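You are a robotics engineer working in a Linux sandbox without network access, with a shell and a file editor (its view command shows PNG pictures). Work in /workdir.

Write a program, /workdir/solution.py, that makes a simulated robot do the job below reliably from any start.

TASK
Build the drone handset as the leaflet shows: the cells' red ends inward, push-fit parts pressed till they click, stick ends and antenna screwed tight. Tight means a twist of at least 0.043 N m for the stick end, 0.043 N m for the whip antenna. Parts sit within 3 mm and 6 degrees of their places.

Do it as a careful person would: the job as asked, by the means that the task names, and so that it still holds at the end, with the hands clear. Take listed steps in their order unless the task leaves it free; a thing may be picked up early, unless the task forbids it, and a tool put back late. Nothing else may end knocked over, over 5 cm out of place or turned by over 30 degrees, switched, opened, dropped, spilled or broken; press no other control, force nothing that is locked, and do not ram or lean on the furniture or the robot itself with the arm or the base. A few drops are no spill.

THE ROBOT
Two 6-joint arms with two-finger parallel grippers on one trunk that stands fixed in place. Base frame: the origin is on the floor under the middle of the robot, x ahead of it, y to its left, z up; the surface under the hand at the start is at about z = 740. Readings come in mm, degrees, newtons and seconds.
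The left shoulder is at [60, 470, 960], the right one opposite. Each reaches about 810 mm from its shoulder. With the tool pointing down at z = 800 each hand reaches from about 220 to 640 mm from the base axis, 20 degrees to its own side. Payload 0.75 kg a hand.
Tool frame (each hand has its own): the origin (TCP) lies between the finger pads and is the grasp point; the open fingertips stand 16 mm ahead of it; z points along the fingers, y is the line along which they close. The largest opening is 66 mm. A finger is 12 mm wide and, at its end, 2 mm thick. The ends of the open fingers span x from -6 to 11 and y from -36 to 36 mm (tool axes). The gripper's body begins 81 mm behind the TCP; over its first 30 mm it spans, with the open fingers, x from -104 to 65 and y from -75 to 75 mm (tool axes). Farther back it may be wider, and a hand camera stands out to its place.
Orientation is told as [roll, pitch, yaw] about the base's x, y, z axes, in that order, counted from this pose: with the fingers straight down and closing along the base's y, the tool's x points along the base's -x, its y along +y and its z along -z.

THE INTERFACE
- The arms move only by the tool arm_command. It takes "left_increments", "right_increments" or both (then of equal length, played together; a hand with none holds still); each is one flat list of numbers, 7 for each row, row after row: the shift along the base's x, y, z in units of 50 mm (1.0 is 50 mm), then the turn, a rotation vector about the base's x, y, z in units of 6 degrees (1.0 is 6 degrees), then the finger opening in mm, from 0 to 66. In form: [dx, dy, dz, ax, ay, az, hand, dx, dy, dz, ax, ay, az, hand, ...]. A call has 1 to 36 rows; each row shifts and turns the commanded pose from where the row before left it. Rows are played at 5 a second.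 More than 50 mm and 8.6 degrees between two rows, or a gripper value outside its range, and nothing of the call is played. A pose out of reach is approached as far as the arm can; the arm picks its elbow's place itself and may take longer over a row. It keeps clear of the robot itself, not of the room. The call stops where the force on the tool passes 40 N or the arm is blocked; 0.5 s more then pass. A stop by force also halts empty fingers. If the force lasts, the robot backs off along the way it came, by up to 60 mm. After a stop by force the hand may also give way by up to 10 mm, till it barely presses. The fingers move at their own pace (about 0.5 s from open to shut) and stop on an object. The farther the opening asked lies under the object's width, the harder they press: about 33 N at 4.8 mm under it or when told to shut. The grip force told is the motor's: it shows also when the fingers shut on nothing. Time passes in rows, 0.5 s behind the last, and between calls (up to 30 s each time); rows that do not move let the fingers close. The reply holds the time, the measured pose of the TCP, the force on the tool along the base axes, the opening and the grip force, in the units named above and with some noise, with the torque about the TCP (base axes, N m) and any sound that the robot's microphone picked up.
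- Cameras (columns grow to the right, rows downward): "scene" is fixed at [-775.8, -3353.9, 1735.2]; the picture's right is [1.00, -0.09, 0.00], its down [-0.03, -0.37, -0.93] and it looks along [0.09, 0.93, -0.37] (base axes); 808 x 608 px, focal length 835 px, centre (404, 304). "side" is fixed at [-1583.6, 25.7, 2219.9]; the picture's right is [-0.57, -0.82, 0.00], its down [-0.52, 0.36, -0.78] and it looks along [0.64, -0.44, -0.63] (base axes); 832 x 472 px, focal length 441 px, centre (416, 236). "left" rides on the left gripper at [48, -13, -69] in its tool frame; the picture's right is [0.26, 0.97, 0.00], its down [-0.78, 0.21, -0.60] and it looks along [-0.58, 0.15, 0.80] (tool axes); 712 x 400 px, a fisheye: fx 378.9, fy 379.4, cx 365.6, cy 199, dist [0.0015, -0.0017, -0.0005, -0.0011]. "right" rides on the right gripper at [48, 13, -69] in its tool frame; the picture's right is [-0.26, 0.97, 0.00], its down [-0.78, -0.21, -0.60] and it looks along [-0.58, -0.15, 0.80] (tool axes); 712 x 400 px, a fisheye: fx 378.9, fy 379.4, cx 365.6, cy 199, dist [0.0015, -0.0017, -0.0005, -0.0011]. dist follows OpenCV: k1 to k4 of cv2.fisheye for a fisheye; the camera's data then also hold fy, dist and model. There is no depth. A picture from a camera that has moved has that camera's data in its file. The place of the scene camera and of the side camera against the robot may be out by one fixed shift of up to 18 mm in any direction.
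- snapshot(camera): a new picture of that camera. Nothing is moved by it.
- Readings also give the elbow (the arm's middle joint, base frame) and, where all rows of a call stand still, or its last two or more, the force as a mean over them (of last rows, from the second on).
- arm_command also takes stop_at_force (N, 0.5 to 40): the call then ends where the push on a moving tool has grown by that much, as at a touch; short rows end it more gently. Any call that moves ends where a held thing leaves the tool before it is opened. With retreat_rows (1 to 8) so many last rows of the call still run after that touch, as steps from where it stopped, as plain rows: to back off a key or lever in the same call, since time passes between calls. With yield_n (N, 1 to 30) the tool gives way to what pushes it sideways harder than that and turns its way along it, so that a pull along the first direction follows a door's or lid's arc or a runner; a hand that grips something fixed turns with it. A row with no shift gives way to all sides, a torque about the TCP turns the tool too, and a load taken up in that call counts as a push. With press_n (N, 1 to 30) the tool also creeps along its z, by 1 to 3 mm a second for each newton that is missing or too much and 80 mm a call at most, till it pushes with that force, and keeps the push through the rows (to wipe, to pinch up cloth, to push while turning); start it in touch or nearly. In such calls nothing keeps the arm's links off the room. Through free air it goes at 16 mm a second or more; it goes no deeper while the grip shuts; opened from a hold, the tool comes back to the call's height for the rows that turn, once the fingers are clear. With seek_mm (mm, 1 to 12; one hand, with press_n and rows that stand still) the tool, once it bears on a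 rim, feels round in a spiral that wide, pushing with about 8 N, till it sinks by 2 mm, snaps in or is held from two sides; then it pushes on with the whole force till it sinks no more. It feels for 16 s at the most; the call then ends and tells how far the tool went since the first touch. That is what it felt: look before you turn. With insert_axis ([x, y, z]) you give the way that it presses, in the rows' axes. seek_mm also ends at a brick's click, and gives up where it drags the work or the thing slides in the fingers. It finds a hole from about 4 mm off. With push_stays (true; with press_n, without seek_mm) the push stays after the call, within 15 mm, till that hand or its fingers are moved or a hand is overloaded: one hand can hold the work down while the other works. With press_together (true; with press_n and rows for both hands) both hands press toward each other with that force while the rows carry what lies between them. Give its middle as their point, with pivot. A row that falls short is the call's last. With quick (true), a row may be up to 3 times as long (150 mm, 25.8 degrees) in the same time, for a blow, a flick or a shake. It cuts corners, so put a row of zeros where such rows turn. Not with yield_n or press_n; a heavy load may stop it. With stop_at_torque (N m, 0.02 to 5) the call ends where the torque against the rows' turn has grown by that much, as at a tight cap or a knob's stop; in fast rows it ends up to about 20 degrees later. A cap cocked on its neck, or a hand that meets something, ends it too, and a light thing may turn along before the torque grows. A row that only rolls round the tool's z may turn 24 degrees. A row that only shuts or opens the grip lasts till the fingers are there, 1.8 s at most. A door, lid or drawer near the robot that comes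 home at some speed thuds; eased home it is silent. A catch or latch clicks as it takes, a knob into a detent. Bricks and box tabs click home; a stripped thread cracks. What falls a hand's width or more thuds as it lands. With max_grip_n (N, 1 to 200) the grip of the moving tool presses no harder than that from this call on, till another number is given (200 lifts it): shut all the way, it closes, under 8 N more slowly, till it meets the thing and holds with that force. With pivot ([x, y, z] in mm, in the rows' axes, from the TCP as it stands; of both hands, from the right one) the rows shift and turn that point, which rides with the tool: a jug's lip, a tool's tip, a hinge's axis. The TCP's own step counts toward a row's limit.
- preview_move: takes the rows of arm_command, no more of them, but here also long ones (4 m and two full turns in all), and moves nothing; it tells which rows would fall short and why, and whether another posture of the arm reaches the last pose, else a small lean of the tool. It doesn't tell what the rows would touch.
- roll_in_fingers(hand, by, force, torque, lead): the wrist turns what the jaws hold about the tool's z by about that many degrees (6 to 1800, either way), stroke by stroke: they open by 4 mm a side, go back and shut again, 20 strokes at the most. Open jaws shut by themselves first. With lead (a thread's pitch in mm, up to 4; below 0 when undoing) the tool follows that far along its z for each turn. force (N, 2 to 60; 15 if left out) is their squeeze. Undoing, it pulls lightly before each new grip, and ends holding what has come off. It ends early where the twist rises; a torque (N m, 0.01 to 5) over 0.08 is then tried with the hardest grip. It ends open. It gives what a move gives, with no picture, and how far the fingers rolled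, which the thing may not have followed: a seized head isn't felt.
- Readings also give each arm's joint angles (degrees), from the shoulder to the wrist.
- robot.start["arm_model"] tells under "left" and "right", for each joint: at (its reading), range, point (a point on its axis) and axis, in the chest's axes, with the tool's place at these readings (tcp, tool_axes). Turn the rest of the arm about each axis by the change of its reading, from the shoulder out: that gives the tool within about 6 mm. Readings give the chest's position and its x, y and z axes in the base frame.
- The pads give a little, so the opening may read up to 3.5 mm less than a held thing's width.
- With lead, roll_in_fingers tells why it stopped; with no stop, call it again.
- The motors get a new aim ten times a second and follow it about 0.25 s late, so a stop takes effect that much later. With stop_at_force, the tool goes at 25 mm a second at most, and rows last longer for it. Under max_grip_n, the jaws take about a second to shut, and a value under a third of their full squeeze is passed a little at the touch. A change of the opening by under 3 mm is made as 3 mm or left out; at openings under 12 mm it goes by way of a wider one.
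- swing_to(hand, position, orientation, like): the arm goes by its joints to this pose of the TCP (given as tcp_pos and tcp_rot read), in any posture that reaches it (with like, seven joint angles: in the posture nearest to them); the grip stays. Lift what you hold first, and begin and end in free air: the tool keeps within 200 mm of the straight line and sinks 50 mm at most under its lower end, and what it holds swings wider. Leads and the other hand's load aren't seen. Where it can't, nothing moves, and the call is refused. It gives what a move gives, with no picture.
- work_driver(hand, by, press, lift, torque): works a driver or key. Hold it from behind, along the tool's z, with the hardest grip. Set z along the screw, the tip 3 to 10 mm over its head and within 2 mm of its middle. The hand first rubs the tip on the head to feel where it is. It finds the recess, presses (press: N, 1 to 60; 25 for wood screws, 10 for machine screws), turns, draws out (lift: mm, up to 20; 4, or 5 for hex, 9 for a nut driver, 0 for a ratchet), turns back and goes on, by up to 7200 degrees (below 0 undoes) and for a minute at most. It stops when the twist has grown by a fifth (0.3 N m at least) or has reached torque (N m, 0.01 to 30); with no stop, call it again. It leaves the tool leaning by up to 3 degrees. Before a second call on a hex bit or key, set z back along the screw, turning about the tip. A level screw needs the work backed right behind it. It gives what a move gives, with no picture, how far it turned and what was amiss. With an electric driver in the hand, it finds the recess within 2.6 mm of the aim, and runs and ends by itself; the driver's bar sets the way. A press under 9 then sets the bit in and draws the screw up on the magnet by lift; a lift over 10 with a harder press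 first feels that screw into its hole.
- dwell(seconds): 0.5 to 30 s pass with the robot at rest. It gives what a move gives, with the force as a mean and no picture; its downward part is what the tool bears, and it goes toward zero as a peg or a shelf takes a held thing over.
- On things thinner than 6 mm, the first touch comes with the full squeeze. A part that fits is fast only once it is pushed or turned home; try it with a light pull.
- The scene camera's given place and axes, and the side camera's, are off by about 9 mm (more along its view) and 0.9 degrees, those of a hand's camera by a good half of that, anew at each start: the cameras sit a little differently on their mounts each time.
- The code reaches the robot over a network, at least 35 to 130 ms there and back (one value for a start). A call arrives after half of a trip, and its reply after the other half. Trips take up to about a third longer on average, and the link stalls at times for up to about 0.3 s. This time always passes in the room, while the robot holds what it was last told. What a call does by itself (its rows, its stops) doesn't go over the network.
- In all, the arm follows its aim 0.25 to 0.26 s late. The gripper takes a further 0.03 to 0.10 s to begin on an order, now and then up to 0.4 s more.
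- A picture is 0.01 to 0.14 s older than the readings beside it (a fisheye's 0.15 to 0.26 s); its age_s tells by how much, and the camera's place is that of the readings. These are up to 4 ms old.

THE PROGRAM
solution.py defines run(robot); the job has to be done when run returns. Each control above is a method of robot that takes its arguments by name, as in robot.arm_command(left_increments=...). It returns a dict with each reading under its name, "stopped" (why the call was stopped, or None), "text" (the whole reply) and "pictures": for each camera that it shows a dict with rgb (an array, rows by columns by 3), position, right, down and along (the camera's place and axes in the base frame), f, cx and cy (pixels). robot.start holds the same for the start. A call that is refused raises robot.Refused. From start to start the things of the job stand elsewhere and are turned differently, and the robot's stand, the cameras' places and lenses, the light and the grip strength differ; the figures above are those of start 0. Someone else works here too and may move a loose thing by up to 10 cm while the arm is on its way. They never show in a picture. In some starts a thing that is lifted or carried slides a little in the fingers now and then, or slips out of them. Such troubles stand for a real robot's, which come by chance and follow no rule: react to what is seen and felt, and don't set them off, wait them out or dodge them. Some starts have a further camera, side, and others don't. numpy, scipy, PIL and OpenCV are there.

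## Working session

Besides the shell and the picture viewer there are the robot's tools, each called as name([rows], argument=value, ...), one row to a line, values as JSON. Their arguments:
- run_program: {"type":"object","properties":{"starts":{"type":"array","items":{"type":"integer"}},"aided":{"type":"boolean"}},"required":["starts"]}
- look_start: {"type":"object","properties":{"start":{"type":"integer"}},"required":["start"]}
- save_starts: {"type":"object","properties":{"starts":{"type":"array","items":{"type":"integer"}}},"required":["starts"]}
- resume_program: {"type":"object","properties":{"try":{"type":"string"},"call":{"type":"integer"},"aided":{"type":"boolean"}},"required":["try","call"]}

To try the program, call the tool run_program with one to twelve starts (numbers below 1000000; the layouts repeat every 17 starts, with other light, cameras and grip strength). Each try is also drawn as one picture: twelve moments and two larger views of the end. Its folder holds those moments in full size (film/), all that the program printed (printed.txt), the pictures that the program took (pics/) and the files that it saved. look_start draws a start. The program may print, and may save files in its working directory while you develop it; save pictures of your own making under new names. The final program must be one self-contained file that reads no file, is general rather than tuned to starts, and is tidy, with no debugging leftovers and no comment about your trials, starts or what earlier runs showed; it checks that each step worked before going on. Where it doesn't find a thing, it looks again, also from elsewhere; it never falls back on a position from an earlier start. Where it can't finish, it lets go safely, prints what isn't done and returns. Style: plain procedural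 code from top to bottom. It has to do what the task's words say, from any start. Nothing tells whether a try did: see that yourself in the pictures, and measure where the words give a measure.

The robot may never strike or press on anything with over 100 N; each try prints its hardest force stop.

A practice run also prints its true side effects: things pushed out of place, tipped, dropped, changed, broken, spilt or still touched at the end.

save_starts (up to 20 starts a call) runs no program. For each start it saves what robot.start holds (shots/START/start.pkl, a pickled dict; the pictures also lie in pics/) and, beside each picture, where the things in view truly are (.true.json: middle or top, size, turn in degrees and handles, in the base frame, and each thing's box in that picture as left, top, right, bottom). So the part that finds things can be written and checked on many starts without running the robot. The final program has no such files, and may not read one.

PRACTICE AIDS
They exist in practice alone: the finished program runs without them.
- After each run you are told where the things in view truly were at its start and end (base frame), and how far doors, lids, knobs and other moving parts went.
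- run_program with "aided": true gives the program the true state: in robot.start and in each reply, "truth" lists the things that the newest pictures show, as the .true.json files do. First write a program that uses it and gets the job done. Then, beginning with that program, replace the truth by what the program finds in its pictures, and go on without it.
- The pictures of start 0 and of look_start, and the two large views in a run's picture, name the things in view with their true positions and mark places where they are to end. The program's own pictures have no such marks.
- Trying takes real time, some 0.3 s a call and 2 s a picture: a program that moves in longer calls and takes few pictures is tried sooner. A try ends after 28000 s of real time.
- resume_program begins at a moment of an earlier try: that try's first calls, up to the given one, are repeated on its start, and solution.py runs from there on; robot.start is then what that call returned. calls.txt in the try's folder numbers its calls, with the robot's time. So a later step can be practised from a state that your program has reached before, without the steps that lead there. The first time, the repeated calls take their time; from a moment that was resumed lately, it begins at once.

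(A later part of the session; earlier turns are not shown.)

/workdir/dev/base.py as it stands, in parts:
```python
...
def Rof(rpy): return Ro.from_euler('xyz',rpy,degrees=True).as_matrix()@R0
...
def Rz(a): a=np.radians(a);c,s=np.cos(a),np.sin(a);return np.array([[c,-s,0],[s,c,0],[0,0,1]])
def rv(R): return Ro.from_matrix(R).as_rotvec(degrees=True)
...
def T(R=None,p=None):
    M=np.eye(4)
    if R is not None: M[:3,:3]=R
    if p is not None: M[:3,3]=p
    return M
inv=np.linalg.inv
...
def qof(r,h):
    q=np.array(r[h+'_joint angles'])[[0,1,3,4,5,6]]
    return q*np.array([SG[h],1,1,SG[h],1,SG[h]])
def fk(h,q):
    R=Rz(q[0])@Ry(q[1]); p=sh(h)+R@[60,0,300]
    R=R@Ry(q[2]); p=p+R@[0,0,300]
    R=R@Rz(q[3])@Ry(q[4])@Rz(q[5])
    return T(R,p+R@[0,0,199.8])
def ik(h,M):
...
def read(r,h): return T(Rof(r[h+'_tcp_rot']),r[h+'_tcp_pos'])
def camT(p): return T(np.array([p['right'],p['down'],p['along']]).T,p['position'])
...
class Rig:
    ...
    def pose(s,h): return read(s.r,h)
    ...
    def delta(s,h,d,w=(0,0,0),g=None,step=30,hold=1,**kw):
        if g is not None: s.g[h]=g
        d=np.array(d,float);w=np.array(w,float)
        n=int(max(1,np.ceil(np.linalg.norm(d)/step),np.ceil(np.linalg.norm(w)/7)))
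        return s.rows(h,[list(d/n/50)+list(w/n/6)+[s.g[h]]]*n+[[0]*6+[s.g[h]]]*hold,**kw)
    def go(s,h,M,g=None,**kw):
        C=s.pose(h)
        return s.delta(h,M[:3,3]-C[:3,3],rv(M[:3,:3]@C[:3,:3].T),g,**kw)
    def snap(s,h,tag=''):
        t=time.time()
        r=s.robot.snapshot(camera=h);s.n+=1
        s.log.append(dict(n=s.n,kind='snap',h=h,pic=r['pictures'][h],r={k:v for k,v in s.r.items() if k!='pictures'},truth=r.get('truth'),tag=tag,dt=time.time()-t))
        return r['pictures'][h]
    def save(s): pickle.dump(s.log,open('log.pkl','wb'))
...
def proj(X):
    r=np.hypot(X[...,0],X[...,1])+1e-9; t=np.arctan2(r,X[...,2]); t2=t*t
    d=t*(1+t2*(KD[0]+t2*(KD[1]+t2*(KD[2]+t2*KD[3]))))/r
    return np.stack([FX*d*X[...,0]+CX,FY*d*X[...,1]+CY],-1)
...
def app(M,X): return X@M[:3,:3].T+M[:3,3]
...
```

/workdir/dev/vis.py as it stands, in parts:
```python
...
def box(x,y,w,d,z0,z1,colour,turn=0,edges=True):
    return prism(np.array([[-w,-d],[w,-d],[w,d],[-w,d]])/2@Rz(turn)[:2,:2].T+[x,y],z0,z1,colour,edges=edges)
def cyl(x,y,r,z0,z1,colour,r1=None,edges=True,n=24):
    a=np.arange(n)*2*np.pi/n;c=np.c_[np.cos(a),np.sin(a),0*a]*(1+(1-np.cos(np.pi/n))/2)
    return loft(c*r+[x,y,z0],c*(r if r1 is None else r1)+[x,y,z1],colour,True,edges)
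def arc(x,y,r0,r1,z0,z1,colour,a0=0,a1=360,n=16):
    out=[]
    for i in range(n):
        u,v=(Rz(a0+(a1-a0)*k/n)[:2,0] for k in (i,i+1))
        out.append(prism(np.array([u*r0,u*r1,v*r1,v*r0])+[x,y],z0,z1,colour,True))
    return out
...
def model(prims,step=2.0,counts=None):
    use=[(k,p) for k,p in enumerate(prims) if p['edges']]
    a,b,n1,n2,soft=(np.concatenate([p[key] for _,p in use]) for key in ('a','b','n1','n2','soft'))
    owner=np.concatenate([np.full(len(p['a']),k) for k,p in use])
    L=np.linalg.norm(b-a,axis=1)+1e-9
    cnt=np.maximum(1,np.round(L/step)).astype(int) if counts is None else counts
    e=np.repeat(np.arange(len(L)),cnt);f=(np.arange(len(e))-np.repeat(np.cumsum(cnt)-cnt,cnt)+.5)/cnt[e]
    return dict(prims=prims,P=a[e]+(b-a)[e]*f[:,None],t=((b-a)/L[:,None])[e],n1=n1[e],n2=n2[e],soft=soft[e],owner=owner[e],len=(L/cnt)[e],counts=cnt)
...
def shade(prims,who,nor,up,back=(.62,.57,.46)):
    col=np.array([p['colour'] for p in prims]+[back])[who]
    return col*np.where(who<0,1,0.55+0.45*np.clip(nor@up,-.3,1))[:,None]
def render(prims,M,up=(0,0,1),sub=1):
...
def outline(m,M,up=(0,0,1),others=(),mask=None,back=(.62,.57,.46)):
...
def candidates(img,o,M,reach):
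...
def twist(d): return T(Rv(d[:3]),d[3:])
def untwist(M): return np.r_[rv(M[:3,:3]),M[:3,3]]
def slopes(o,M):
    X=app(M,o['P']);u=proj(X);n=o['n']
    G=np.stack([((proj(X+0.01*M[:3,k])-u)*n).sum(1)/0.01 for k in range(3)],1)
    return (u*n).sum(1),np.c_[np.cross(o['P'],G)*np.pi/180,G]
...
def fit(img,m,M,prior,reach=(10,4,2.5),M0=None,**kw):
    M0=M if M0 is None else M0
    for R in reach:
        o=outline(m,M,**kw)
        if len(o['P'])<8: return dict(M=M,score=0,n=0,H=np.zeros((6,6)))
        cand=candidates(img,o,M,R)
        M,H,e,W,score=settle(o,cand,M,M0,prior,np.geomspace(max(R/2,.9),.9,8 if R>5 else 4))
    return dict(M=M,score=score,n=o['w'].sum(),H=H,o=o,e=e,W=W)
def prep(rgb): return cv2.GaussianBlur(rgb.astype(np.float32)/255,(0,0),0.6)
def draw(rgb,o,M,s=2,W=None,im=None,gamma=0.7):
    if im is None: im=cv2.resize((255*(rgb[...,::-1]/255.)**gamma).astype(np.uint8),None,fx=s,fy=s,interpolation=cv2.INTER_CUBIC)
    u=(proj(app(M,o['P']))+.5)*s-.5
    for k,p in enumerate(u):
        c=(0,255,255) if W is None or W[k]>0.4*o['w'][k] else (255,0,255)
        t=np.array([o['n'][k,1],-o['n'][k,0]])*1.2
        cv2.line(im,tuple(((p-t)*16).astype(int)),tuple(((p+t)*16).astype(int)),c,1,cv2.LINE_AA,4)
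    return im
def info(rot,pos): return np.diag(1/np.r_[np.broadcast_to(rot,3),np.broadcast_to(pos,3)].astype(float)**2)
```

View /workdir/v/a.png

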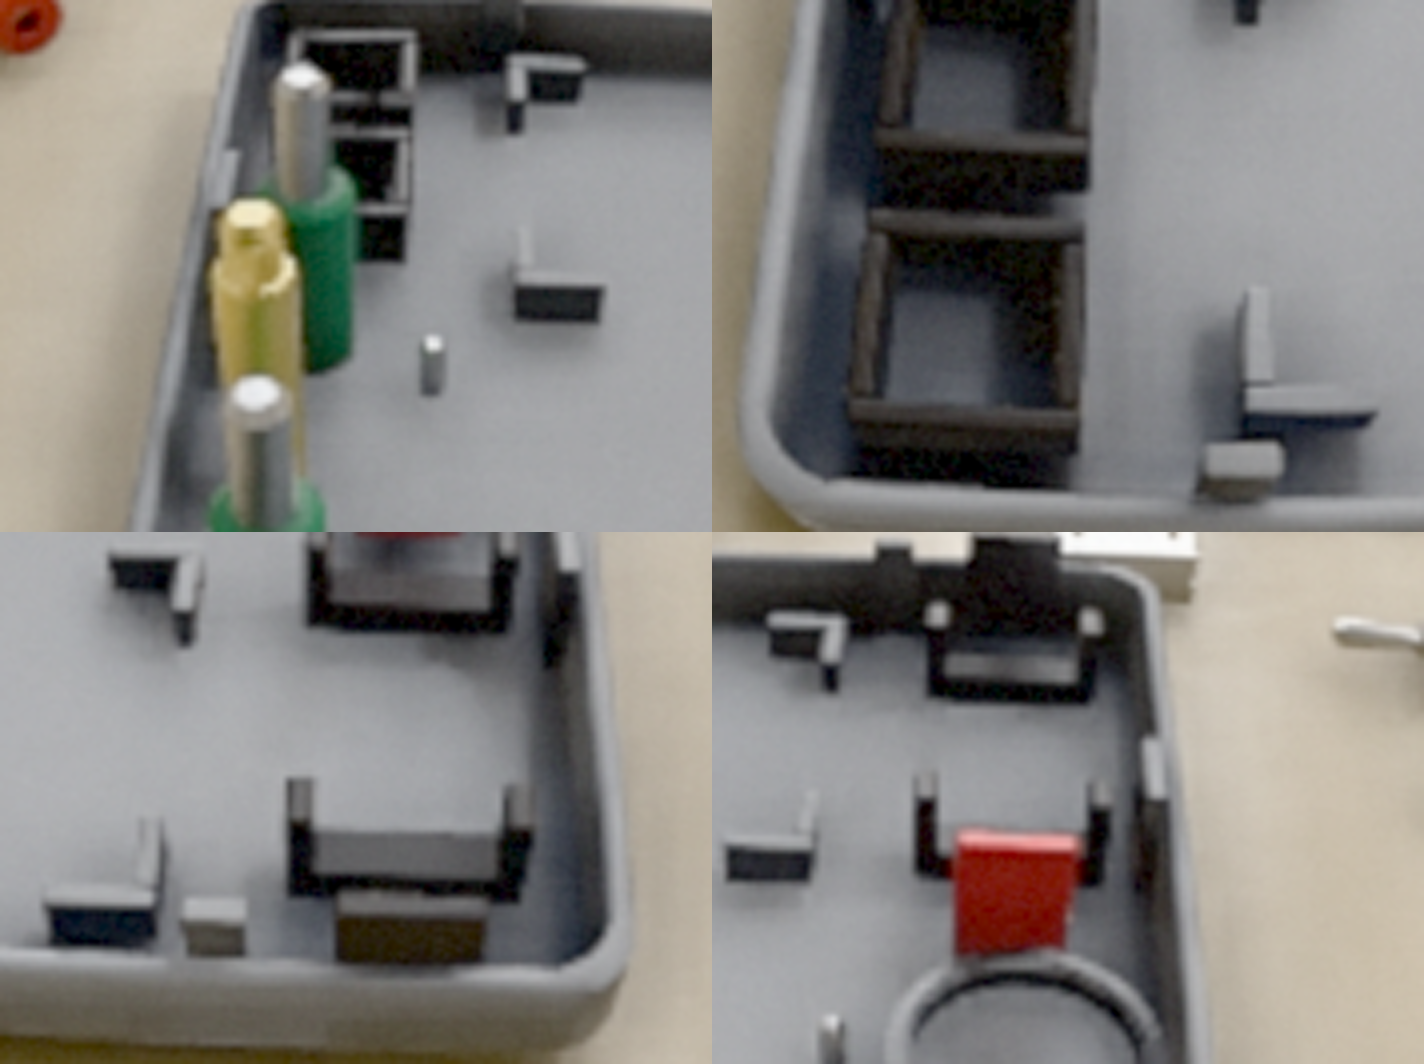

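```bash
cd /workdir; cat > dev/fitmodel.py <<'EOF'
from vis import *
def fit_params(build,P,views,free,rounds=(8,5,4,3,2.5),prior=info(2,5),step=2.0,sd=2.0,verbose=True,**kw):
    # views: dict(img,M,mask,M0)
    P0=dict(P)
    for R in rounds:
        m=model(build(P),step)
        D=[]
        for k in free:
            Q=dict(P);Q[k]+=0.01;D.append((model(build(Q),step,m['counts'])['P']-m['P'])/0.01)
        D=np.stack(D,-1)
        for v in views:
            v['o']=outline(m,v['M'],mask=v.get('mask'),up=v.get('up',(0,0,1)),**kw);v['c']=candidates(v['img'],v['o'],v['M'],R);v['D']=D[v['o']['idx']];v['P0']=v['o']['P'].copy()
        x=np.zeros(len(free));base=np.array([P[k]-P0[k] for k in free])
        for s in np.geomspace(max(R/2,.8),.8,6):
            A=np.eye(len(free))/sd**2;b=-(x+base)/sd**2;keep=[]
            for v in views:
                o=v['o'];o['P']=v['P0']+v['D']@x
                now,J=slopes(o,v['M']);pos,st=v['c'];r=pos-now[:,None]
                w=st*np.exp(-r*r/(2*s*s));tot=w.sum(1);e=(w*r).sum(1)/(tot+1e-9);v['W']=o['w']*tot/(tot+.25);W=v['W']/(0.5+s)**2/2;v['e']=e
                Jp=np.einsum('ni,nik->nk',J[:,3:],v['D'])
                pr=v.get('prior',prior)
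                Hi=inv((J.T*W)@J+pr);g=J.T@(W*e)-pr@untwist(inv(v['M0'])@v['M']);B=(J.T*W)@Jp
                A+=(Jp.T*W)@Jp-B.T@Hi@B;b+=Jp.T@(W*e)-B.T@Hi@g;keep.append((Hi,g,B))
            dx=np.linalg.solve(A,b);x+=dx
            for v,(Hi,g,B) in zip(views,keep): v['M']=v['M']@twist(Hi@(g-B@dx))
        for k,d in zip(free,x): P[k]+=d
    err=np.sqrt(np.diag(inv(A)))
    if verbose:
        print(' '.join(f'{k}={P[k]:.2f}({e:.2f})' for k,e in zip(free,err)))
        print('rms',[round(float(np.sqrt((v['W']*v['e']**2).sum()/v['W'].sum())),2) for v in views]);print('frac',[round(float(v['W'].sum()/v['o']['w'].sum()),2) for v in views])
    return P
GREY=(.40,.41,.44);BLACK=(.08,.07,.06);GREEN=(.05,.36,.17);GOLD=(.7,.58,.25);RED=(.65,.08,.06);STEEL=(.6,.6,.6)
def tray(w,d,r,t,z0,z1,colour):
    out=[]
    for s in(-1,1):
        out+=[box(0,s*(d-t)/2,w-2*r,t,z0,z1,colour),box(s*(w-t)/2,0,t,d-2*r,z0,z1,colour)]
    for k,(a,b) in enumerate(((1,1),(-1,1),(-1,-1),(1,-1))): out+=arc(a*(w/2-r),b*(d/2-r),r-t,r,z0,z1,colour,90*k,90*k+90,3)
    return out
SHELL=dict(w=184,d=140,r=7,t=2,h=14,f=2,gx=55,gy=0,gi=23.5,gt=1.6,gl=10,gh=8,sx1=73,sx2=49,sy=52,si=7.5,st=2,sh=10,px=26,py=54,pr=5.5,ph=28,pr2=3,ph2=44,
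 ay=57,ar=4.5,ah=36,ar2=3,ah2=43,ry=-52,ri=13.5,ro=15.5,rh=6,cy=-52,rx=18.5,rt=2,rw=14,rhh=18,c1=34,c2=73,cw=5,ci=9.5,ct=2,ch=12,cb=4,bx=86,bt=2,
 ix=17,iy=37,iy2=-31,ir=1.25,ih=8,tx=38,tw=14,tt=2,th=18,ty=67,tx2=89,ty2=28,tw2=6)
def shell(P):
    globals().update({'_'+k:v for k,v in P.items()})
    o=[box(0,0,_w-4,_d-4,0,_f,GREY,edges=False)]+tray(_w,_d,_r,_t,0,_h,GREY)
    for s in(-1,1):
        for a in(-1,1):
            for b in(-1,1):
                o+=[box(s*_gx+a*(_gi+_gt/2),_gy+b*(_gi+_gt-_gl/2),_gt,_gl,_f,_gh,GREY),box(s*_gx+a*(_gi+_gt-_gl/2),_gy+b*(_gi+_gt/2),_gl,_gt,_f,_gh,GREY)]
            for x in(_sx1,_sx2):
                o+=[box(s*x+a*(_si+_st/2),_sy,_st,2*(_si+_st),_f,_sh,BLACK),box(s*x,_sy+a*(_si+_st/2),2*(_si+_st),_st,_f,_sh,BLACK)]
            for x in(_c1,_c2): o+=[box(s*x,_cy+a*(_ci+_ct/2),_cw,_ct,_f,_ch,BLACK)]
            o+=[box(s*_tx,a*_ty,_tw,_tt,_f,_th,GREY),box(s*_tx2,a*_ty2,_tt,_tw2,_f,_th,GREY)]
        for x in(_c1,_c2): o+=[box(s*x,_cy,_cw,2*_ci,_f,_cb,BLACK)]
        o+=[cyl(s*_px,_py,_pr,_f,_ph,GREEN),cyl(s*_px,_py,_pr2,_ph,_ph2,STEEL),box(s*_rx,_cy,_rt,_rw,_f,_rhh,RED),box(s*_bx,_cy,_bt,_rw,_f,_rhh,BLACK),cyl(s*_ix,_iy,_ir,_f,_ih,STEEL,n=8)]
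    o+=[cyl(0,_ay,_ar,_f,_ah,GOLD),cyl(0,_ay,_ar2,_ah,_ah2,GOLD),cyl(0,_iy2,_ir,_f,_ih,STEEL,n=8)]+arc(0,_ry,_ri,_ro,_f,_rh,GREY)
    return o
EOF
cat > /tmp/a.py <<'EOF'
import sys;sys.path.insert(0,'/workdir/dev')
from fitmodel import *
S,C,X,mask=pickle.load(open('dev/sfm.pkl','rb'))
W=T(Rz(-92),[452,127,740])
m=model(shell(SHELL));print(len(m['P']),len(m['prims']))
ims=[]
for i in (0,2,5,10):
    M=inv(C[i])@W;img=prep(S[i]['pic']['rgb'])
    t=time.time();f=fit(img,m,M,info(3,10),reach=(20,10,4,2.5),mask=mask);print(time.time()-t,f['score'],f['n'],untwist(inv(M)@f['M']))
    ims.append(draw(S[i]['pic']['rgb'],f['o'],f['M'],2,f['W'])[:,300:1100])
cv2.imwrite('v/a.png',np.vstack([np.hstack(ims[:2]),np.hstack(ims[2:])]))
EOF
python3 /tmp/a.py
```

```text
6824 98
0.37714624404907227 0.23094324596562849 997.9413324812556 [ 4.21  3.93  1.19  0.07 10.45  3.41]
0.34741806983947754 0.28321840023963246 1114.0463068967097 [ 1.93  1.58  0.97  1.4  10.48  0.35]
0.2643280029296875 0.31739938893186653 976.7498745200205 [ 1.31  3.19  0.71  0.97 10.38 -0.52]
0.26842737197875977 0.13304885667556635 1204.5044469104446 [-0.02  0.24  0.89  3.06  4.45 -1.73]
```

View /workdir/v/a.png

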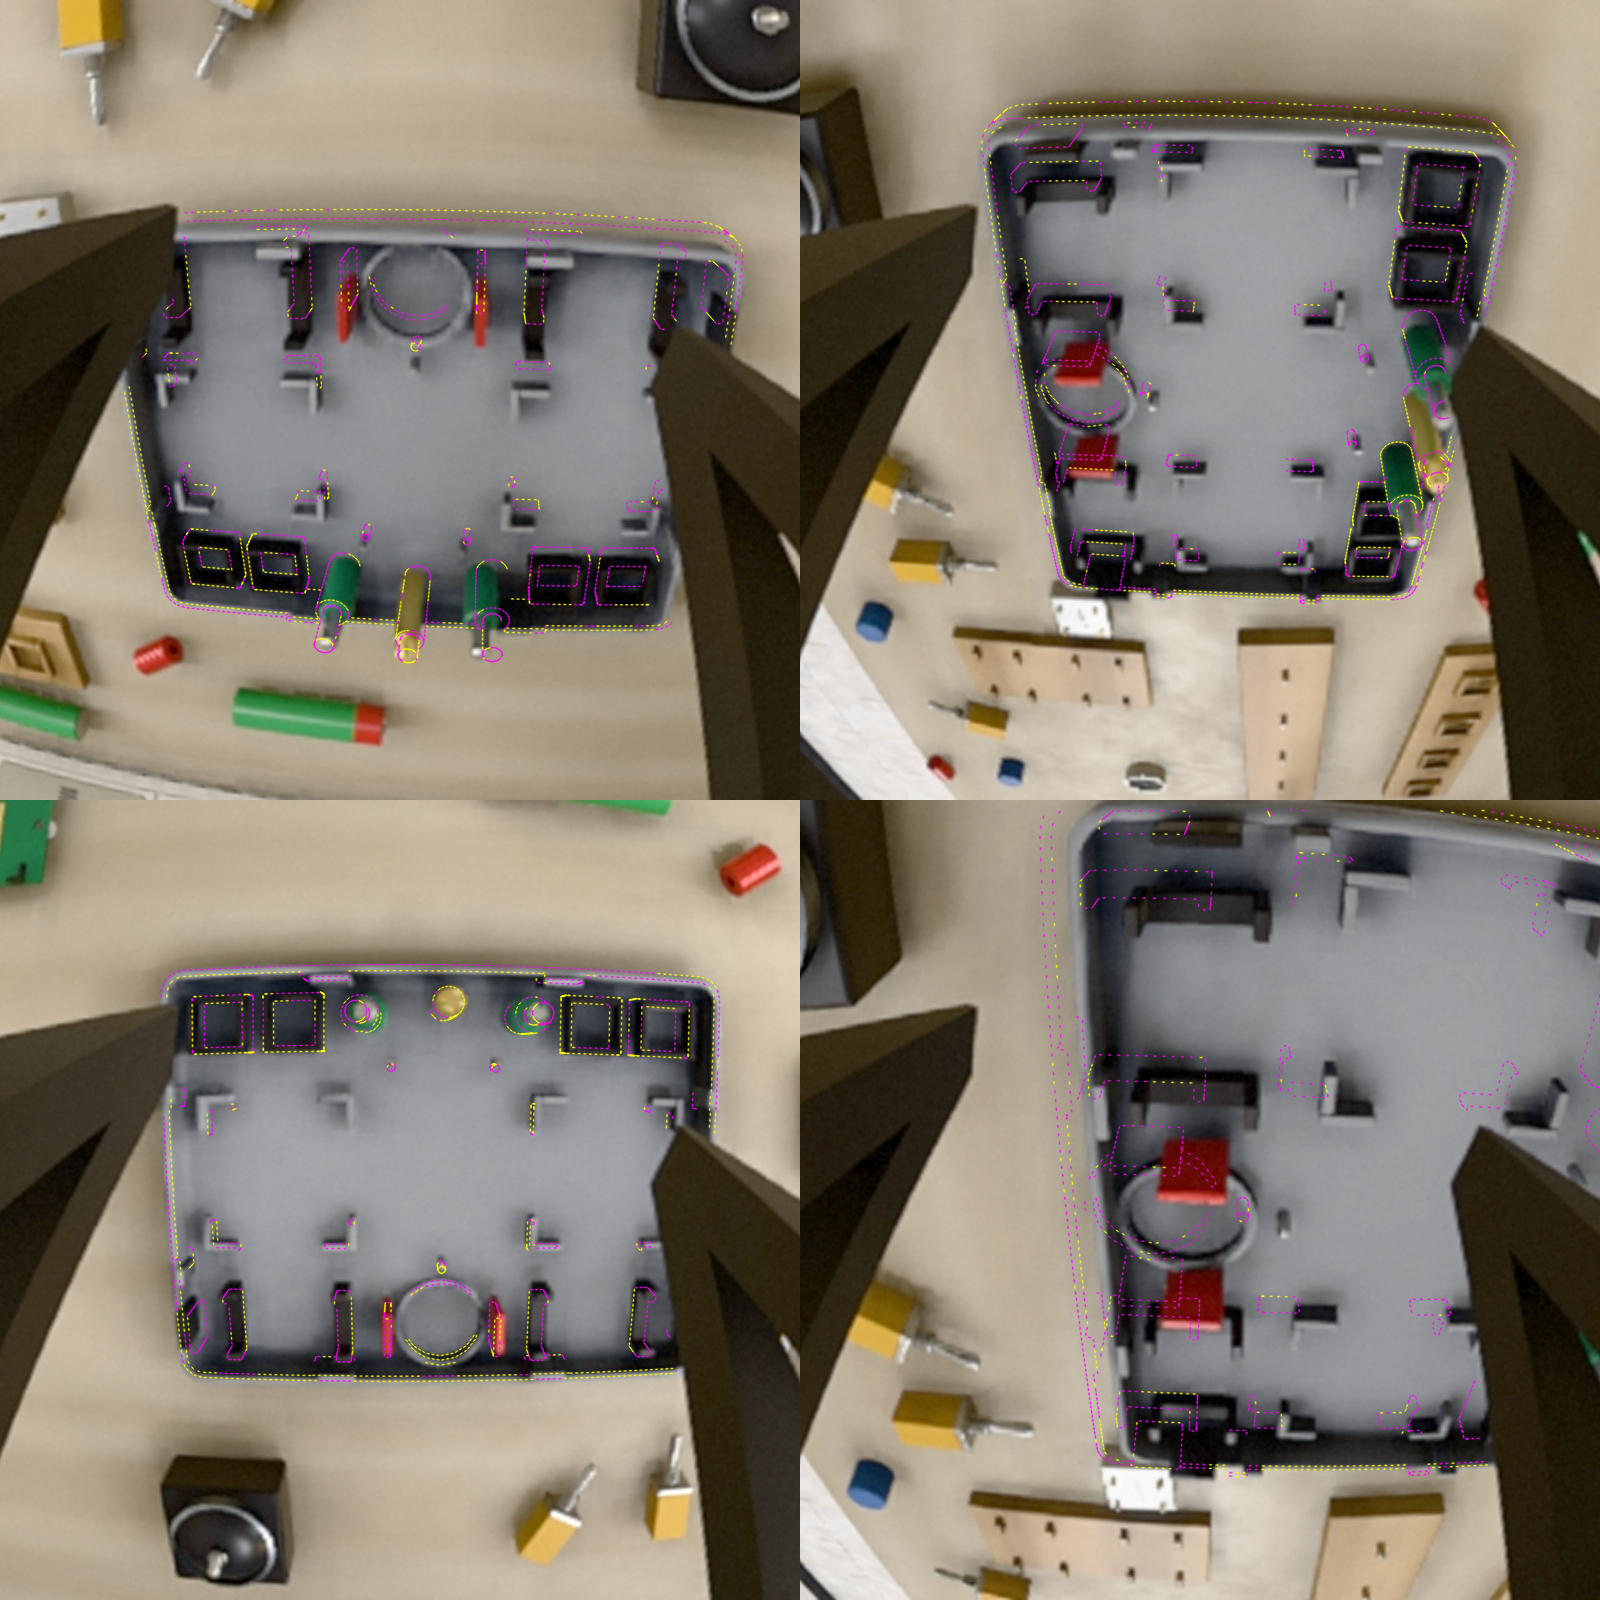

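```bash
cd /workdir; cat >> dev/vis.py <<'EOF'
def gradient(img,sigma=1.5):
    b=cv2.GaussianBlur(img,(0,0),sigma)
    gx,gy=cv2.Sobel(b,-1,1,0,scale=.125),cv2.Sobel(b,-1,0,1,scale=.125)
    mag=np.sqrt((gx*gx+gy*gy).sum(2,keepdims=True))
    k=1/np.sqrt(mag*mag+(0.025/sigma)**2)
    return gx*k,gy*k
def scan(grad,o,M,axes,span,step,most=300):
    pick=np.arange(len(o['P']))[::max(1,len(o['P'])//most)]
    X=app(M,o['P'][pick]);u=proj(X);n=o['n'][pick].astype(np.float32);w=o['w'][pick]
    ticks=np.arange(-round(span/step),round(span/step)+1)*step
    a,b=(z.ravel() for z in np.meshgrid(ticks,ticks))
    A,B=(proj(X+M[:3,:3]@ax)-u for ax in axes)
    g=(u[:,None]+A[:,None]*a[None,:,None]+B[:,None]*b[None,:,None]).astype(np.float32)
    d=sum(cv2.remap(grad[k],g[...,0],g[...,1],cv2.INTER_LINEAR)*n[:,k,None,None] for k in (0,1))
    e=np.nan_to_num(o['diff'][pick]);size=np.linalg.norm(e,axis=1);e=(e/(size[:,None]+1e-9)).astype(np.float32)
    r=np.einsum('nkc,nc->nk',d,e);r=r*np.abs(r)
    r=np.where(size[:,None]>0,np.maximum(r,0.3*r),0.6*(d*d).sum(2))
    sc=(w@r/w.sum()).reshape(len(ticks),-1).astype(np.float32)
    peaks=np.nonzero((sc>=cv2.dilate(sc,np.ones((3,3)))).ravel())[0]
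    peaks=peaks[np.argsort(-sc.ravel()[peaks])]
    return [(sc.ravel()[k],M@T(None,a[k]*np.array(axes[0])+b[k]*np.array(axes[1]))) for k in peaks[:5]]
EOF
cat > /tmp/a.py <<'EOF'
import sys;sys.path.insert(0,'/workdir/dev')
from fitmodel import *
S,C,X,mask=pickle.load(open('dev/sfm.pkl','rb'))
W=T(Rz(-91),[453,127,740])@T(None,[0,10,0])
m=model(shell(SHELL))
V=[]
for i in range(len(S)):
    M=inv(C[i])@W;img=prep(S[i]['pic']['rgb'])
    t=time.time()
    c=scan(gradient(img,2),outline(m,M,mask=mask),M,np.eye(3)[:2],16,1)
    f=max((fit(img,m,x[1],info(3,10),reach=(8,4),mask=mask) for x in c[:2]),key=lambda f:f['score']);print(round(time.time()-t,2),[round(float(x[0]),2) for x in c],round(f['score'],2),untwist(inv(M)@f['M']))
    V.append(dict(img=img,M=f['M'],M0=M,mask=mask,rgb=S[i]['pic']['rgb']))
P=fit_params(shell,dict(SHELL),V,[k for k in SHELL if k not in('w','d','f')],rounds=(8,8,5,5,4,3,2.5),prior=info(3,10))
pickle.dump((P,V),open('dev/shellfit.pkl','wb'))
ims=[draw(V[i]['rgb'],V[i]['o'],V[i]['M'],2,V[i]['W'])[:,300:1100] for i in (0,7,5,10)]
cv2.imwrite('v/a.png',np.vstack([np.hstack(ims[:2]),np.hstack(ims[2:])]))
EOF
time python3 /tmp/a.py
```

```text
0.29 [0.36, 0.34, 0.23, 0.2, 0.19] 0.35 [ 2.    3.71 -0.65  0.83  3.02  2.16]
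0.29 [0.4, 0.36, 0.36, 0.19, 0.18] 0.35 [ 0.93  1.59  0.13  5.6   5.72 -3.84]
0.31 [0.49, 0.48, 0.33, 0.28, 0.23] 0.26 [-1.39  1.11 -0.13  1.65  1.44  1.18]
0.29 [0.34, 0.34, 0.33, 0.22, 0.19] 0.34 [-0.78  4.1  -0.6   2.48  1.21  2.24]
0.24 [0.42, 0.23, 0.23, 0.23, 0.22] 0.33 [-1.35  3.04 -0.02  1.15  0.87  0.45]
0.31 [0.41, 0.3, 0.29, 0.28, 0.25] 0.33 [ 1.49  2.83 -0.28  1.08 -0.72 -0.68]
0.32 [0.42, 0.41, 0.26, 0.24, 0.23] 0.41 [ 1.02  1.42  0.11  7.14 -0.53 -1.26]
0.32 [0.4, 0.31, 0.3, 0.2, 0.19] 0.27 [ 0.45  1.3   0.29  4.08 -0.72 -0.1 ]
0.24 [0.46, 0.23, 0.21, 0.17, 0.14] 0.32 [ 0.33  2.06 -0.59  3.44  0.69  0.68]
0.27 [0.44, 0.41, 0.25, 0.23, 0.23] 0.29 [-0.48  1.71  0.35  3.85  2.59  0.95]
0.27 [0.41, 0.18, 0.14, 0.13, 0.13] 0.32 [-0.77  1.71  0.51  2.84  2.24  0.76]
0.26 [0.4, 0.18, 0.18, 0.14, 0.11] 0.33 [-0.26  2.59  0.48  2.86  1.78  0.68]
0.29 [0.36, 0.17, 0.16, 0.16, 0.15] 0.28 [ 0.1   2.63 -0.24  5.91  0.02 -0.7 ]
0.26 [0.48, 0.27, 0.25, 0.25, 0.13] 0.32 [-0.56  2.02 -0.75  3.13  0.55  0.24]
0.33 [0.41, 0.34, 0.34, 0.27, 0.26] 0.27 [-0.56  1.97 -0.08  5.13 -1.22 -0.98]
0.23 [0.34, 0.33, 0.17, 0.16, 0.16] 0.3 [ 2.15  2.6   1.23  4.91  2.34 -0.93]
0.29 [0.43, 0.31, 0.3, 0.18, 0.18] 0.32 [0.8  2.77 0.03 2.83 1.42 0.04]
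0.25 [0.44, 0.32, 0.29, 0.27, 0.22] 0.38 [-0.08  2.89  0.37  2.16  2.39  1.32]
r=6.22(0.24) t=0.09(0.03) h=14.19(0.07) gx=56.83(0.05) gy=3.19(0.04) gi=24.41(0.05) gt=2.38(0.06) gl=11.53(0.08) gh=9.01(0.10) sx1=75.41(0.08) sx2=49.76(0.07) sy=53.09(0.06) si=8.67(0.07) st=0.18(0.10) sh=10.83(0.15) px=24.69(0.06) py=55.96(0.07) pr=5.46(0.05) ph=27.09(0.16) pr2=2.93(0.05) ph2=42.48(0.17) ay=59.05(0.09) ar=4.31(0.07) ah=35.81(0.22) ar2=3.13(0.09) ah2=42.89(0.23) ry=-51.60(0.07) ri=14.11(0.07) ro=16.80(0.06) rh=6.26(0.13) cy=-49.53(0.05) rx=19.08(0.05) rt=2.29(0.10) rw=14.03(0.12) rhh=21.86(0.13) c1=35.13(0.06) c2=74.56(0.07) cw=6.17(0.10) ci=9.88(0.13) ct=2.64(0.15) ch=13.14(0.25) cb=7.18(0.21) bx=90.34(0.10) bt=2.28(0.19) ix=17.45(0.13) iy=40.42(0.11) iy2=-28.81(0.13) ir=1.24(0.07) ih=10.30(0.24) tx=38.09(0.29) tw=13.84(0.56) tt=0.16(0.11) th=19.02(0.13) ty=66.52(0.08) tx2=89.21(0.09) ty2=31.11(0.14) tw2=6.31(0.28)
rms [0.65, 0.79, 0.78, 0.5, 0.59, 0.56, 0.64, 0.68, 0.57, 0.64, 0.68, 0.6, 0.54, 0.57, 0.57, 0.5, 0.59, 0.58]
frac [0.52, 0.49, 0.36, 0.6, 0.56, 0.58, 0.57, 0.49, 0.59, 0.51, 0.47, 0.53, 0.51, 0.58, 0.51, 0.57, 0.55, 0.57]
real	0m28.131s
user	0m25.322s
sys	0m2.796s
```

View /workdir/v/a.png

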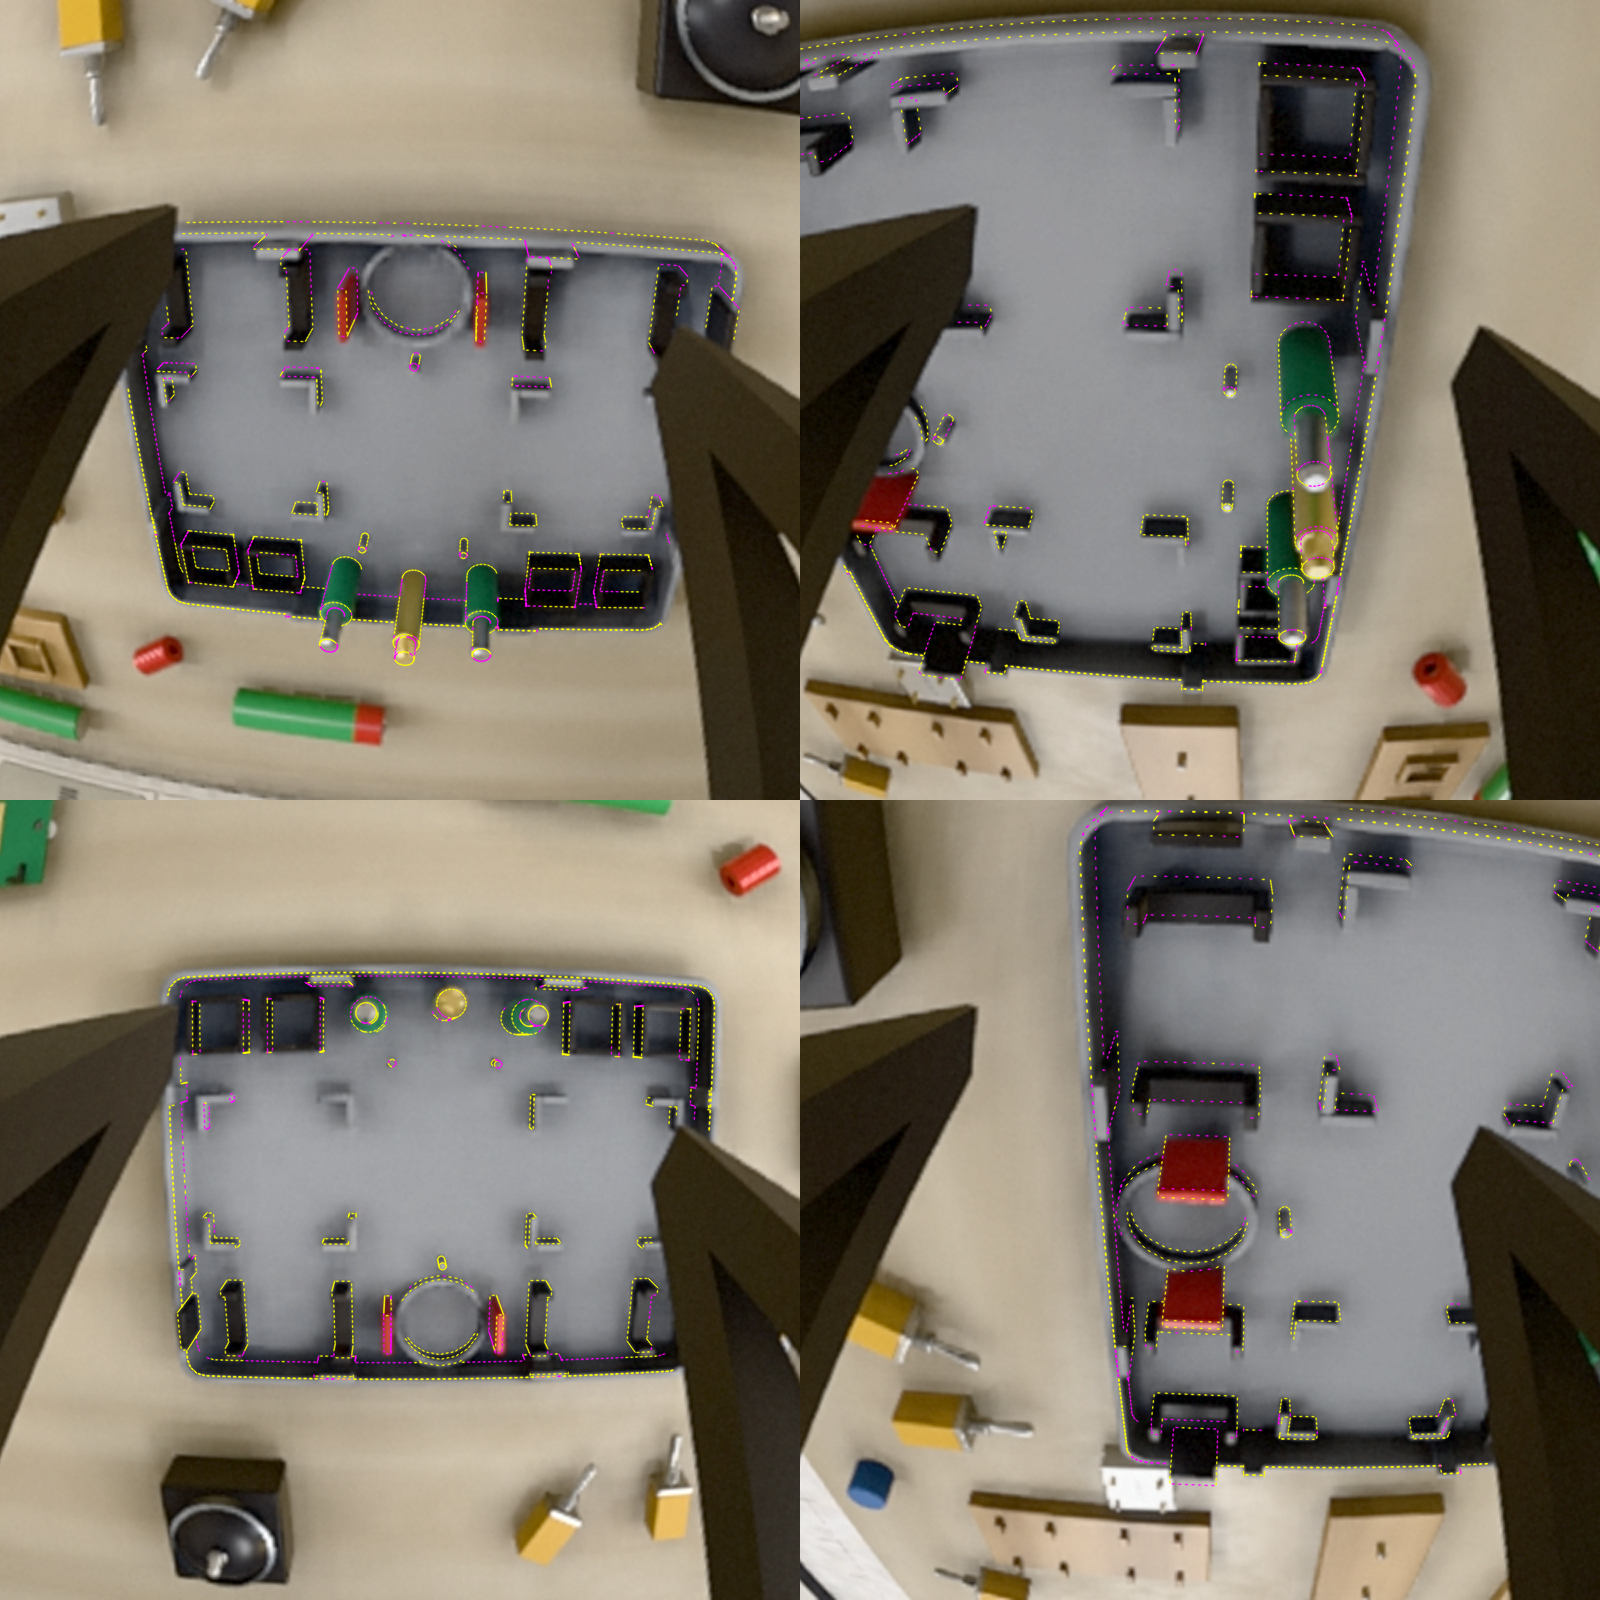

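```bash
cd /workdir; sed -i 's/0.55+0.45\*np.clip(nor@up,-.3,1)/0.45+0.55*np.clip(nor@up,-.3,1)/' dev/vis.py
python3 - <<'EOF'
s=open('/workdir/dev/fitmodel.py').read()
s=s.replace("GREY=(.40,.41,.44);BLACK=(.08,.07,.06)","FLOOR=(.37,.38,.41);GREY=(.43,.44,.47);BLACK=(.12,.11,.10)").replace("box(0,0,_w-4,_d-4,0,_f,GREY,edges=False)","box(0,0,_w-4,_d-4,0,_f,FLOOR,edges=False)")
s=s.replace("box(s*_tx2,a*_ty2,_tt,_tw2,_f,_th,GREY)","box(s*_tx2,a*_ty2+_ty3,_tt,_tw2,_f,_th,GREY)").replace("tw2=6)","tw2=6,ty3=0)")
open('/workdir/dev/fitmodel.py','w').write(s)
EOF
cat > /tmp/a.py <<'EOF'
import sys;sys.path.insert(0,'/workdir/dev')
from fitmodel import *
P,V=pickle.load(open('dev/shellfit.pkl','rb'))
k=0.975
P={a:b*k for a,b in P.items()};P.update(w=184,d=140,f=2,t=2.2,st=2,si=7.5,tt=2,ty=66.7,tx2=88.7,ty3=0,r=8)
for v in V: v['M'][:3,3]*=k
P=fit_params(shell,P,V,[k for k in P if k not in('w','f','t','st','tt')],rounds=(4,4,3),prior=info(3,10))
P=fit_params(shell,P,V,[k for k in P if k not in('w','f')],rounds=(2.5,2.5),prior=info(3,10))
pickle.dump((P,V),open('dev/shellfit2.pkl','wb'))
for v in V: print(untwist(inv(v['M0'])@v['M']))
ims=[draw(V[i]['rgb'],V[i]['o'],V[i]['M'],2,V[i]['W'])[:,300:1100] for i in (1,7)]
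cv2.imwrite('v/a.png',np.hstack(ims[:2]))
EOF
time python3 /tmp/a.py
```

```text
d=140.60(0.09) r=7.10(0.21) h=13.66(0.07) gx=55.42(0.03) gy=3.08(0.04) gi=23.79(0.03) gt=2.25(0.04) gl=11.15(0.06) gh=8.90(0.07) sx1=74.48(0.06) sx2=49.42(0.05) sy=52.55(0.05) si=7.55(0.02) sh=10.84(0.08) px=24.31(0.06) py=54.54(0.06) pr=5.40(0.05) ph=26.04(0.14) pr2=2.83(0.05) ph2=40.87(0.15) ay=57.59(0.09) ar=4.24(0.07) ah=34.55(0.20) ar2=3.05(0.09) ah2=41.37(0.21) ry=-50.28(0.05) ri=13.95(0.05) ro=16.36(0.04) rh=5.96(0.10) cy=-48.30(0.05) rx=18.70(0.05) rt=2.26(0.10) rw=13.73(0.11) rhh=21.02(0.10) c1=34.29(0.04) c2=72.65(0.05) cw=5.72(0.06) ci=9.61(0.06) ct=2.68(0.08) ch=16.33(0.13) cb=7.14(0.11) bx=88.00(0.07) bt=1.99(0.13) ix=17.20(0.12) iy=39.42(0.11) iy2=-28.07(0.13) ir=1.24(0.06) ih=9.65(0.23) tx=36.31(0.11) tw=11.89(0.21) th=18.76(0.11) ty=65.70(0.06) tx2=87.89(0.06) ty2=30.23(0.08) tw2=5.73(0.16) ty3=0.09(0.09)
rms [0.61, 0.53, 0.79, 0.61, 0.56, 0.59, 0.59, 0.64, 0.59, 0.55, 0.58, 0.61, 0.55, 0.56, 0.62, 0.53, 0.56, 0.61]
frac [0.59, 0.62, 0.36, 0.54, 0.55, 0.53, 0.6, 0.56, 0.58, 0.62, 0.59, 0.57, 0.57, 0.59, 0.52, 0.57, 0.58, 0.57]
d=140.53(0.09) r=6.94(0.22) t=2.10(0.03) h=13.71(0.07) gx=55.46(0.03) gy=3.08(0.04) gi=23.82(0.03) gt=2.24(0.04) gl=11.15(0.06) gh=8.93(0.07) sx1=74.51(0.06) sx2=49.41(0.05) sy=52.52(0.05) si=7.73(0.04) st=1.73(0.05) sh=10.81(0.08) px=24.32(0.06) py=54.59(0.06) pr=5.39(0.05) ph=26.09(0.14) pr2=2.84(0.05) ph2=40.96(0.15) ay=57.64(0.09) ar=4.24(0.07) ah=34.62(0.20) ar2=3.08(0.09) ah2=41.43(0.21) ry=-50.32(0.05) ri=13.96(0.05) ro=16.38(0.04) rh=5.97(0.10) cy=-48.33(0.05) rx=18.71(0.05) rt=2.26(0.10) rw=13.74(0.11) rhh=21.04(0.10) c1=34.32(0.04) c2=72.71(0.05) cw=5.73(0.06) ci=9.61(0.06) ct=2.69(0.08) ch=16.37(0.13) cb=7.15(0.11) bx=88.07(0.07) bt=2.00(0.13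) ix=17.20(0.12) iy=39.47(0.11) iy2=-28.09(0.13) ir=1.25(0.06) ih=9.68(0.23) tx=36.35(0.10) tw=11.78(0.20) tt=2.41(0.09) th=18.92(0.11) ty=65.87(0.07) tx2=88.02(0.07) ty2=30.26(0.08) tw2=5.71(0.15) ty3=0.09(0.08)
rms [0.61, 0.53, 0.77, 0.58, 0.56, 0.6, 0.58, 0.62, 0.6, 0.55, 0.56, 0.61, 0.54, 0.56, 0.6, 0.52, 0.56, 0.59]
frac [0.59, 0.62, 0.36, 0.54, 0.54, 0.53, 0.6, 0.56, 0.59, 0.62, 0.59, 0.57, 0.58, 0.58, 0.52, 0.58, 0.58, 0.57]
[ 1.51  3.73 -0.7   1.05  2.96  2.67]
[ 1.95  2.95  0.62  3.82  1.46 -0.12]
[ 0.72  1.56 -0.    1.09 -0.74  1.32]
[ 1.    3.75 -0.55  2.85 -1.82  1.37]
[ 0.75  3.64 -0.53  1.53 -1.66  0.71]
[ 1.01  3.81 -0.4   1.39 -1.53 -0.04]
[ 1.26  2.18 -0.24  4.76 -1.52  1.26]
[ 0.54  3.39 -0.41  2.79 -1.3   3.48]
[ 1.1   3.22 -0.18  2.48 -0.87  2.88]
[1.16 2.44 0.34 6.17 0.33 0.82]
[1.25 2.45 0.34 4.84 0.11 0.53]
[ 1.63  2.62  0.34  2.63 -0.22  1.26]
[ 0.94  3.35 -0.18  3.37 -1.06  2.18]
[ 1.25  3.46 -0.27  2.17 -0.89  2.44]
[ 1.34  3.8  -0.2   2.69 -0.92  3.48]
[ 3.03  2.96  0.39  4.15 -0.37  0.79]
[ 2.3   3.6   0.    2.12 -0.29  2.01]
[2.16 3.6  0.42 1.79 0.75 1.92]
real	0m25.330s
user	0m22.175s
sys	0m3.135s
```

View /workdir/v/a.png

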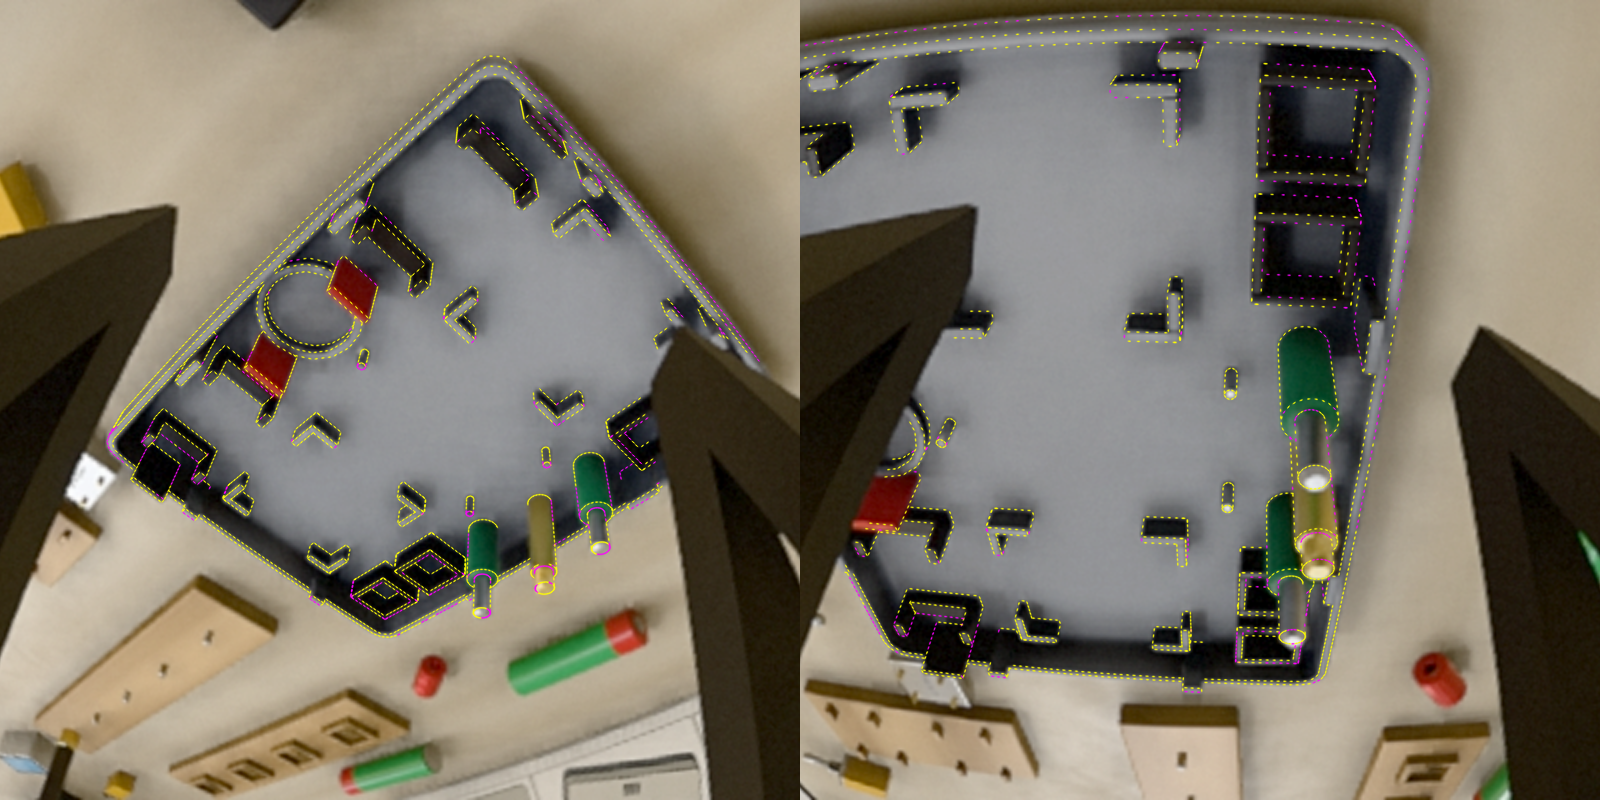

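```bash
cd /workdir; cat >> dev/base.py <<'EOF'
def travel(g,h,M,gap=None,hold=2,step=30,**kw):
    if gap is not None: g.g[h]=gap
    C=g.pose(h);q0=qof(g.r,h);q1=ik(h,M)
    n=int(max(1,np.ceil(np.linalg.norm(M[:3,3]-C[:3,3])/step),np.ceil(max(np.abs(q1-q0).max(),np.linalg.norm(rv(M[:3,:3]@C[:3,:3].T)))/6)))
    while True:
        Rs=[C[:3,:3]]+[fk(h,q0+(q1-q0)*(i+1)/n)[:3,:3] for i in range(n)]
        rows=[list((M[:3,3]-C[:3,3])/n/50)+list(rv(b@a.T)/6)+[g.g[h]] for a,b in zip(Rs,Rs[1:])]
        if max(np.linalg.norm(r[3:6]) for r in rows)<1.4: break
        n+=1
    rows+=[[0]*6+[g.g[h]]]*hold
    while rows:
        r=g.rows(h,rows[:36],**kw);rows=rows[36:]
    return r
EOF
cat >> dev/fitmodel.py <<'EOF'
SHELL=dict(w=183,d=139.4,r=7,t=2.1,h=13.6,f=2,gx=55,gy=3,gi=23.6,gt=2.2,gl=11,gh=8.9,sx1=74,sx2=49,sy=52,si=7.6,st=1.8,sh=10.7,px=24,py=54,pr=5.4,ph=26,pr2=2.85,ph2=40.6,
 ay=57,ar=4.2,ah=34.3,ar2=3,ah2=41.1,ry=-50,ri=13.8,ro=16.2,rh=6,cy=-48,rx=18.6,rt=2.2,rw=13.7,rhh=20.9,c1=34,c2=72,cw=5.7,ci=9.55,ct=2.6,ch=16.2,cb=7.1,bx=87.4,bt=2,
 ix=17,iy=39,iy2=-28,ir=1.25,ih=9.6,tx=36,tw=11.8,tt=2.3,th=18.8,ty=65.3,tx2=87.3,ty2=30,tw2=5.8,ty3=0)
def track(log,h,W,mask=None,m=None,span=14):
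    m=m or model(shell(SHELL));out=[]
    if mask is None:
        st=np.array([l['pic']['rgb'].max(2) for l in log]);mask=cv2.erode((np.percentile(st,90,axis=0)>60).astype(np.uint8),np.ones((7,7)))
    for l in log:
        M=inv(camT(l['pic']))@W;img=prep(l['pic']['rgb'])
        c=scan(gradient(img,2),outline(m,M,mask=mask),M,np.eye(3)[:2],span,1)
        f=max((fit(img,m,x[1],info(3,10),reach=(8,4),mask=mask) for x in c[:2]),key=lambda f:f['score'])
        f=fit(img,m,f['M'],info(10,30),reach=(3,2.5),mask=mask)
        l['M']=f['M'];l['score']=f['score'];out.append(f)
    return out
EOF
cat > solution.py <<'EOF'
import sys;sys.path.insert(0,'/workdir/dev')
from base import *
def run(robot):
    g=Rig(robot)
    g.go('right',T(Rof([0,0,0]),[300,-350,1020]))
    h='left'
    travel(g,h,T(Rof([0,0,-45]),[440,150,820]));g.snap(h)
    for i in range(3): g.rows(h,[[0]*6+[66]]*2);g.snap(h)
    for ax in ([.707,-.707,0],[.707,.707,0],[0,0,1]):
        for s in [1.5]*6+[-1.5]*6:
            g.delta(h,np.array(ax)*s,hold=2);g.snap(h)
    g.save()
EOF
```

```text
(no output)
```

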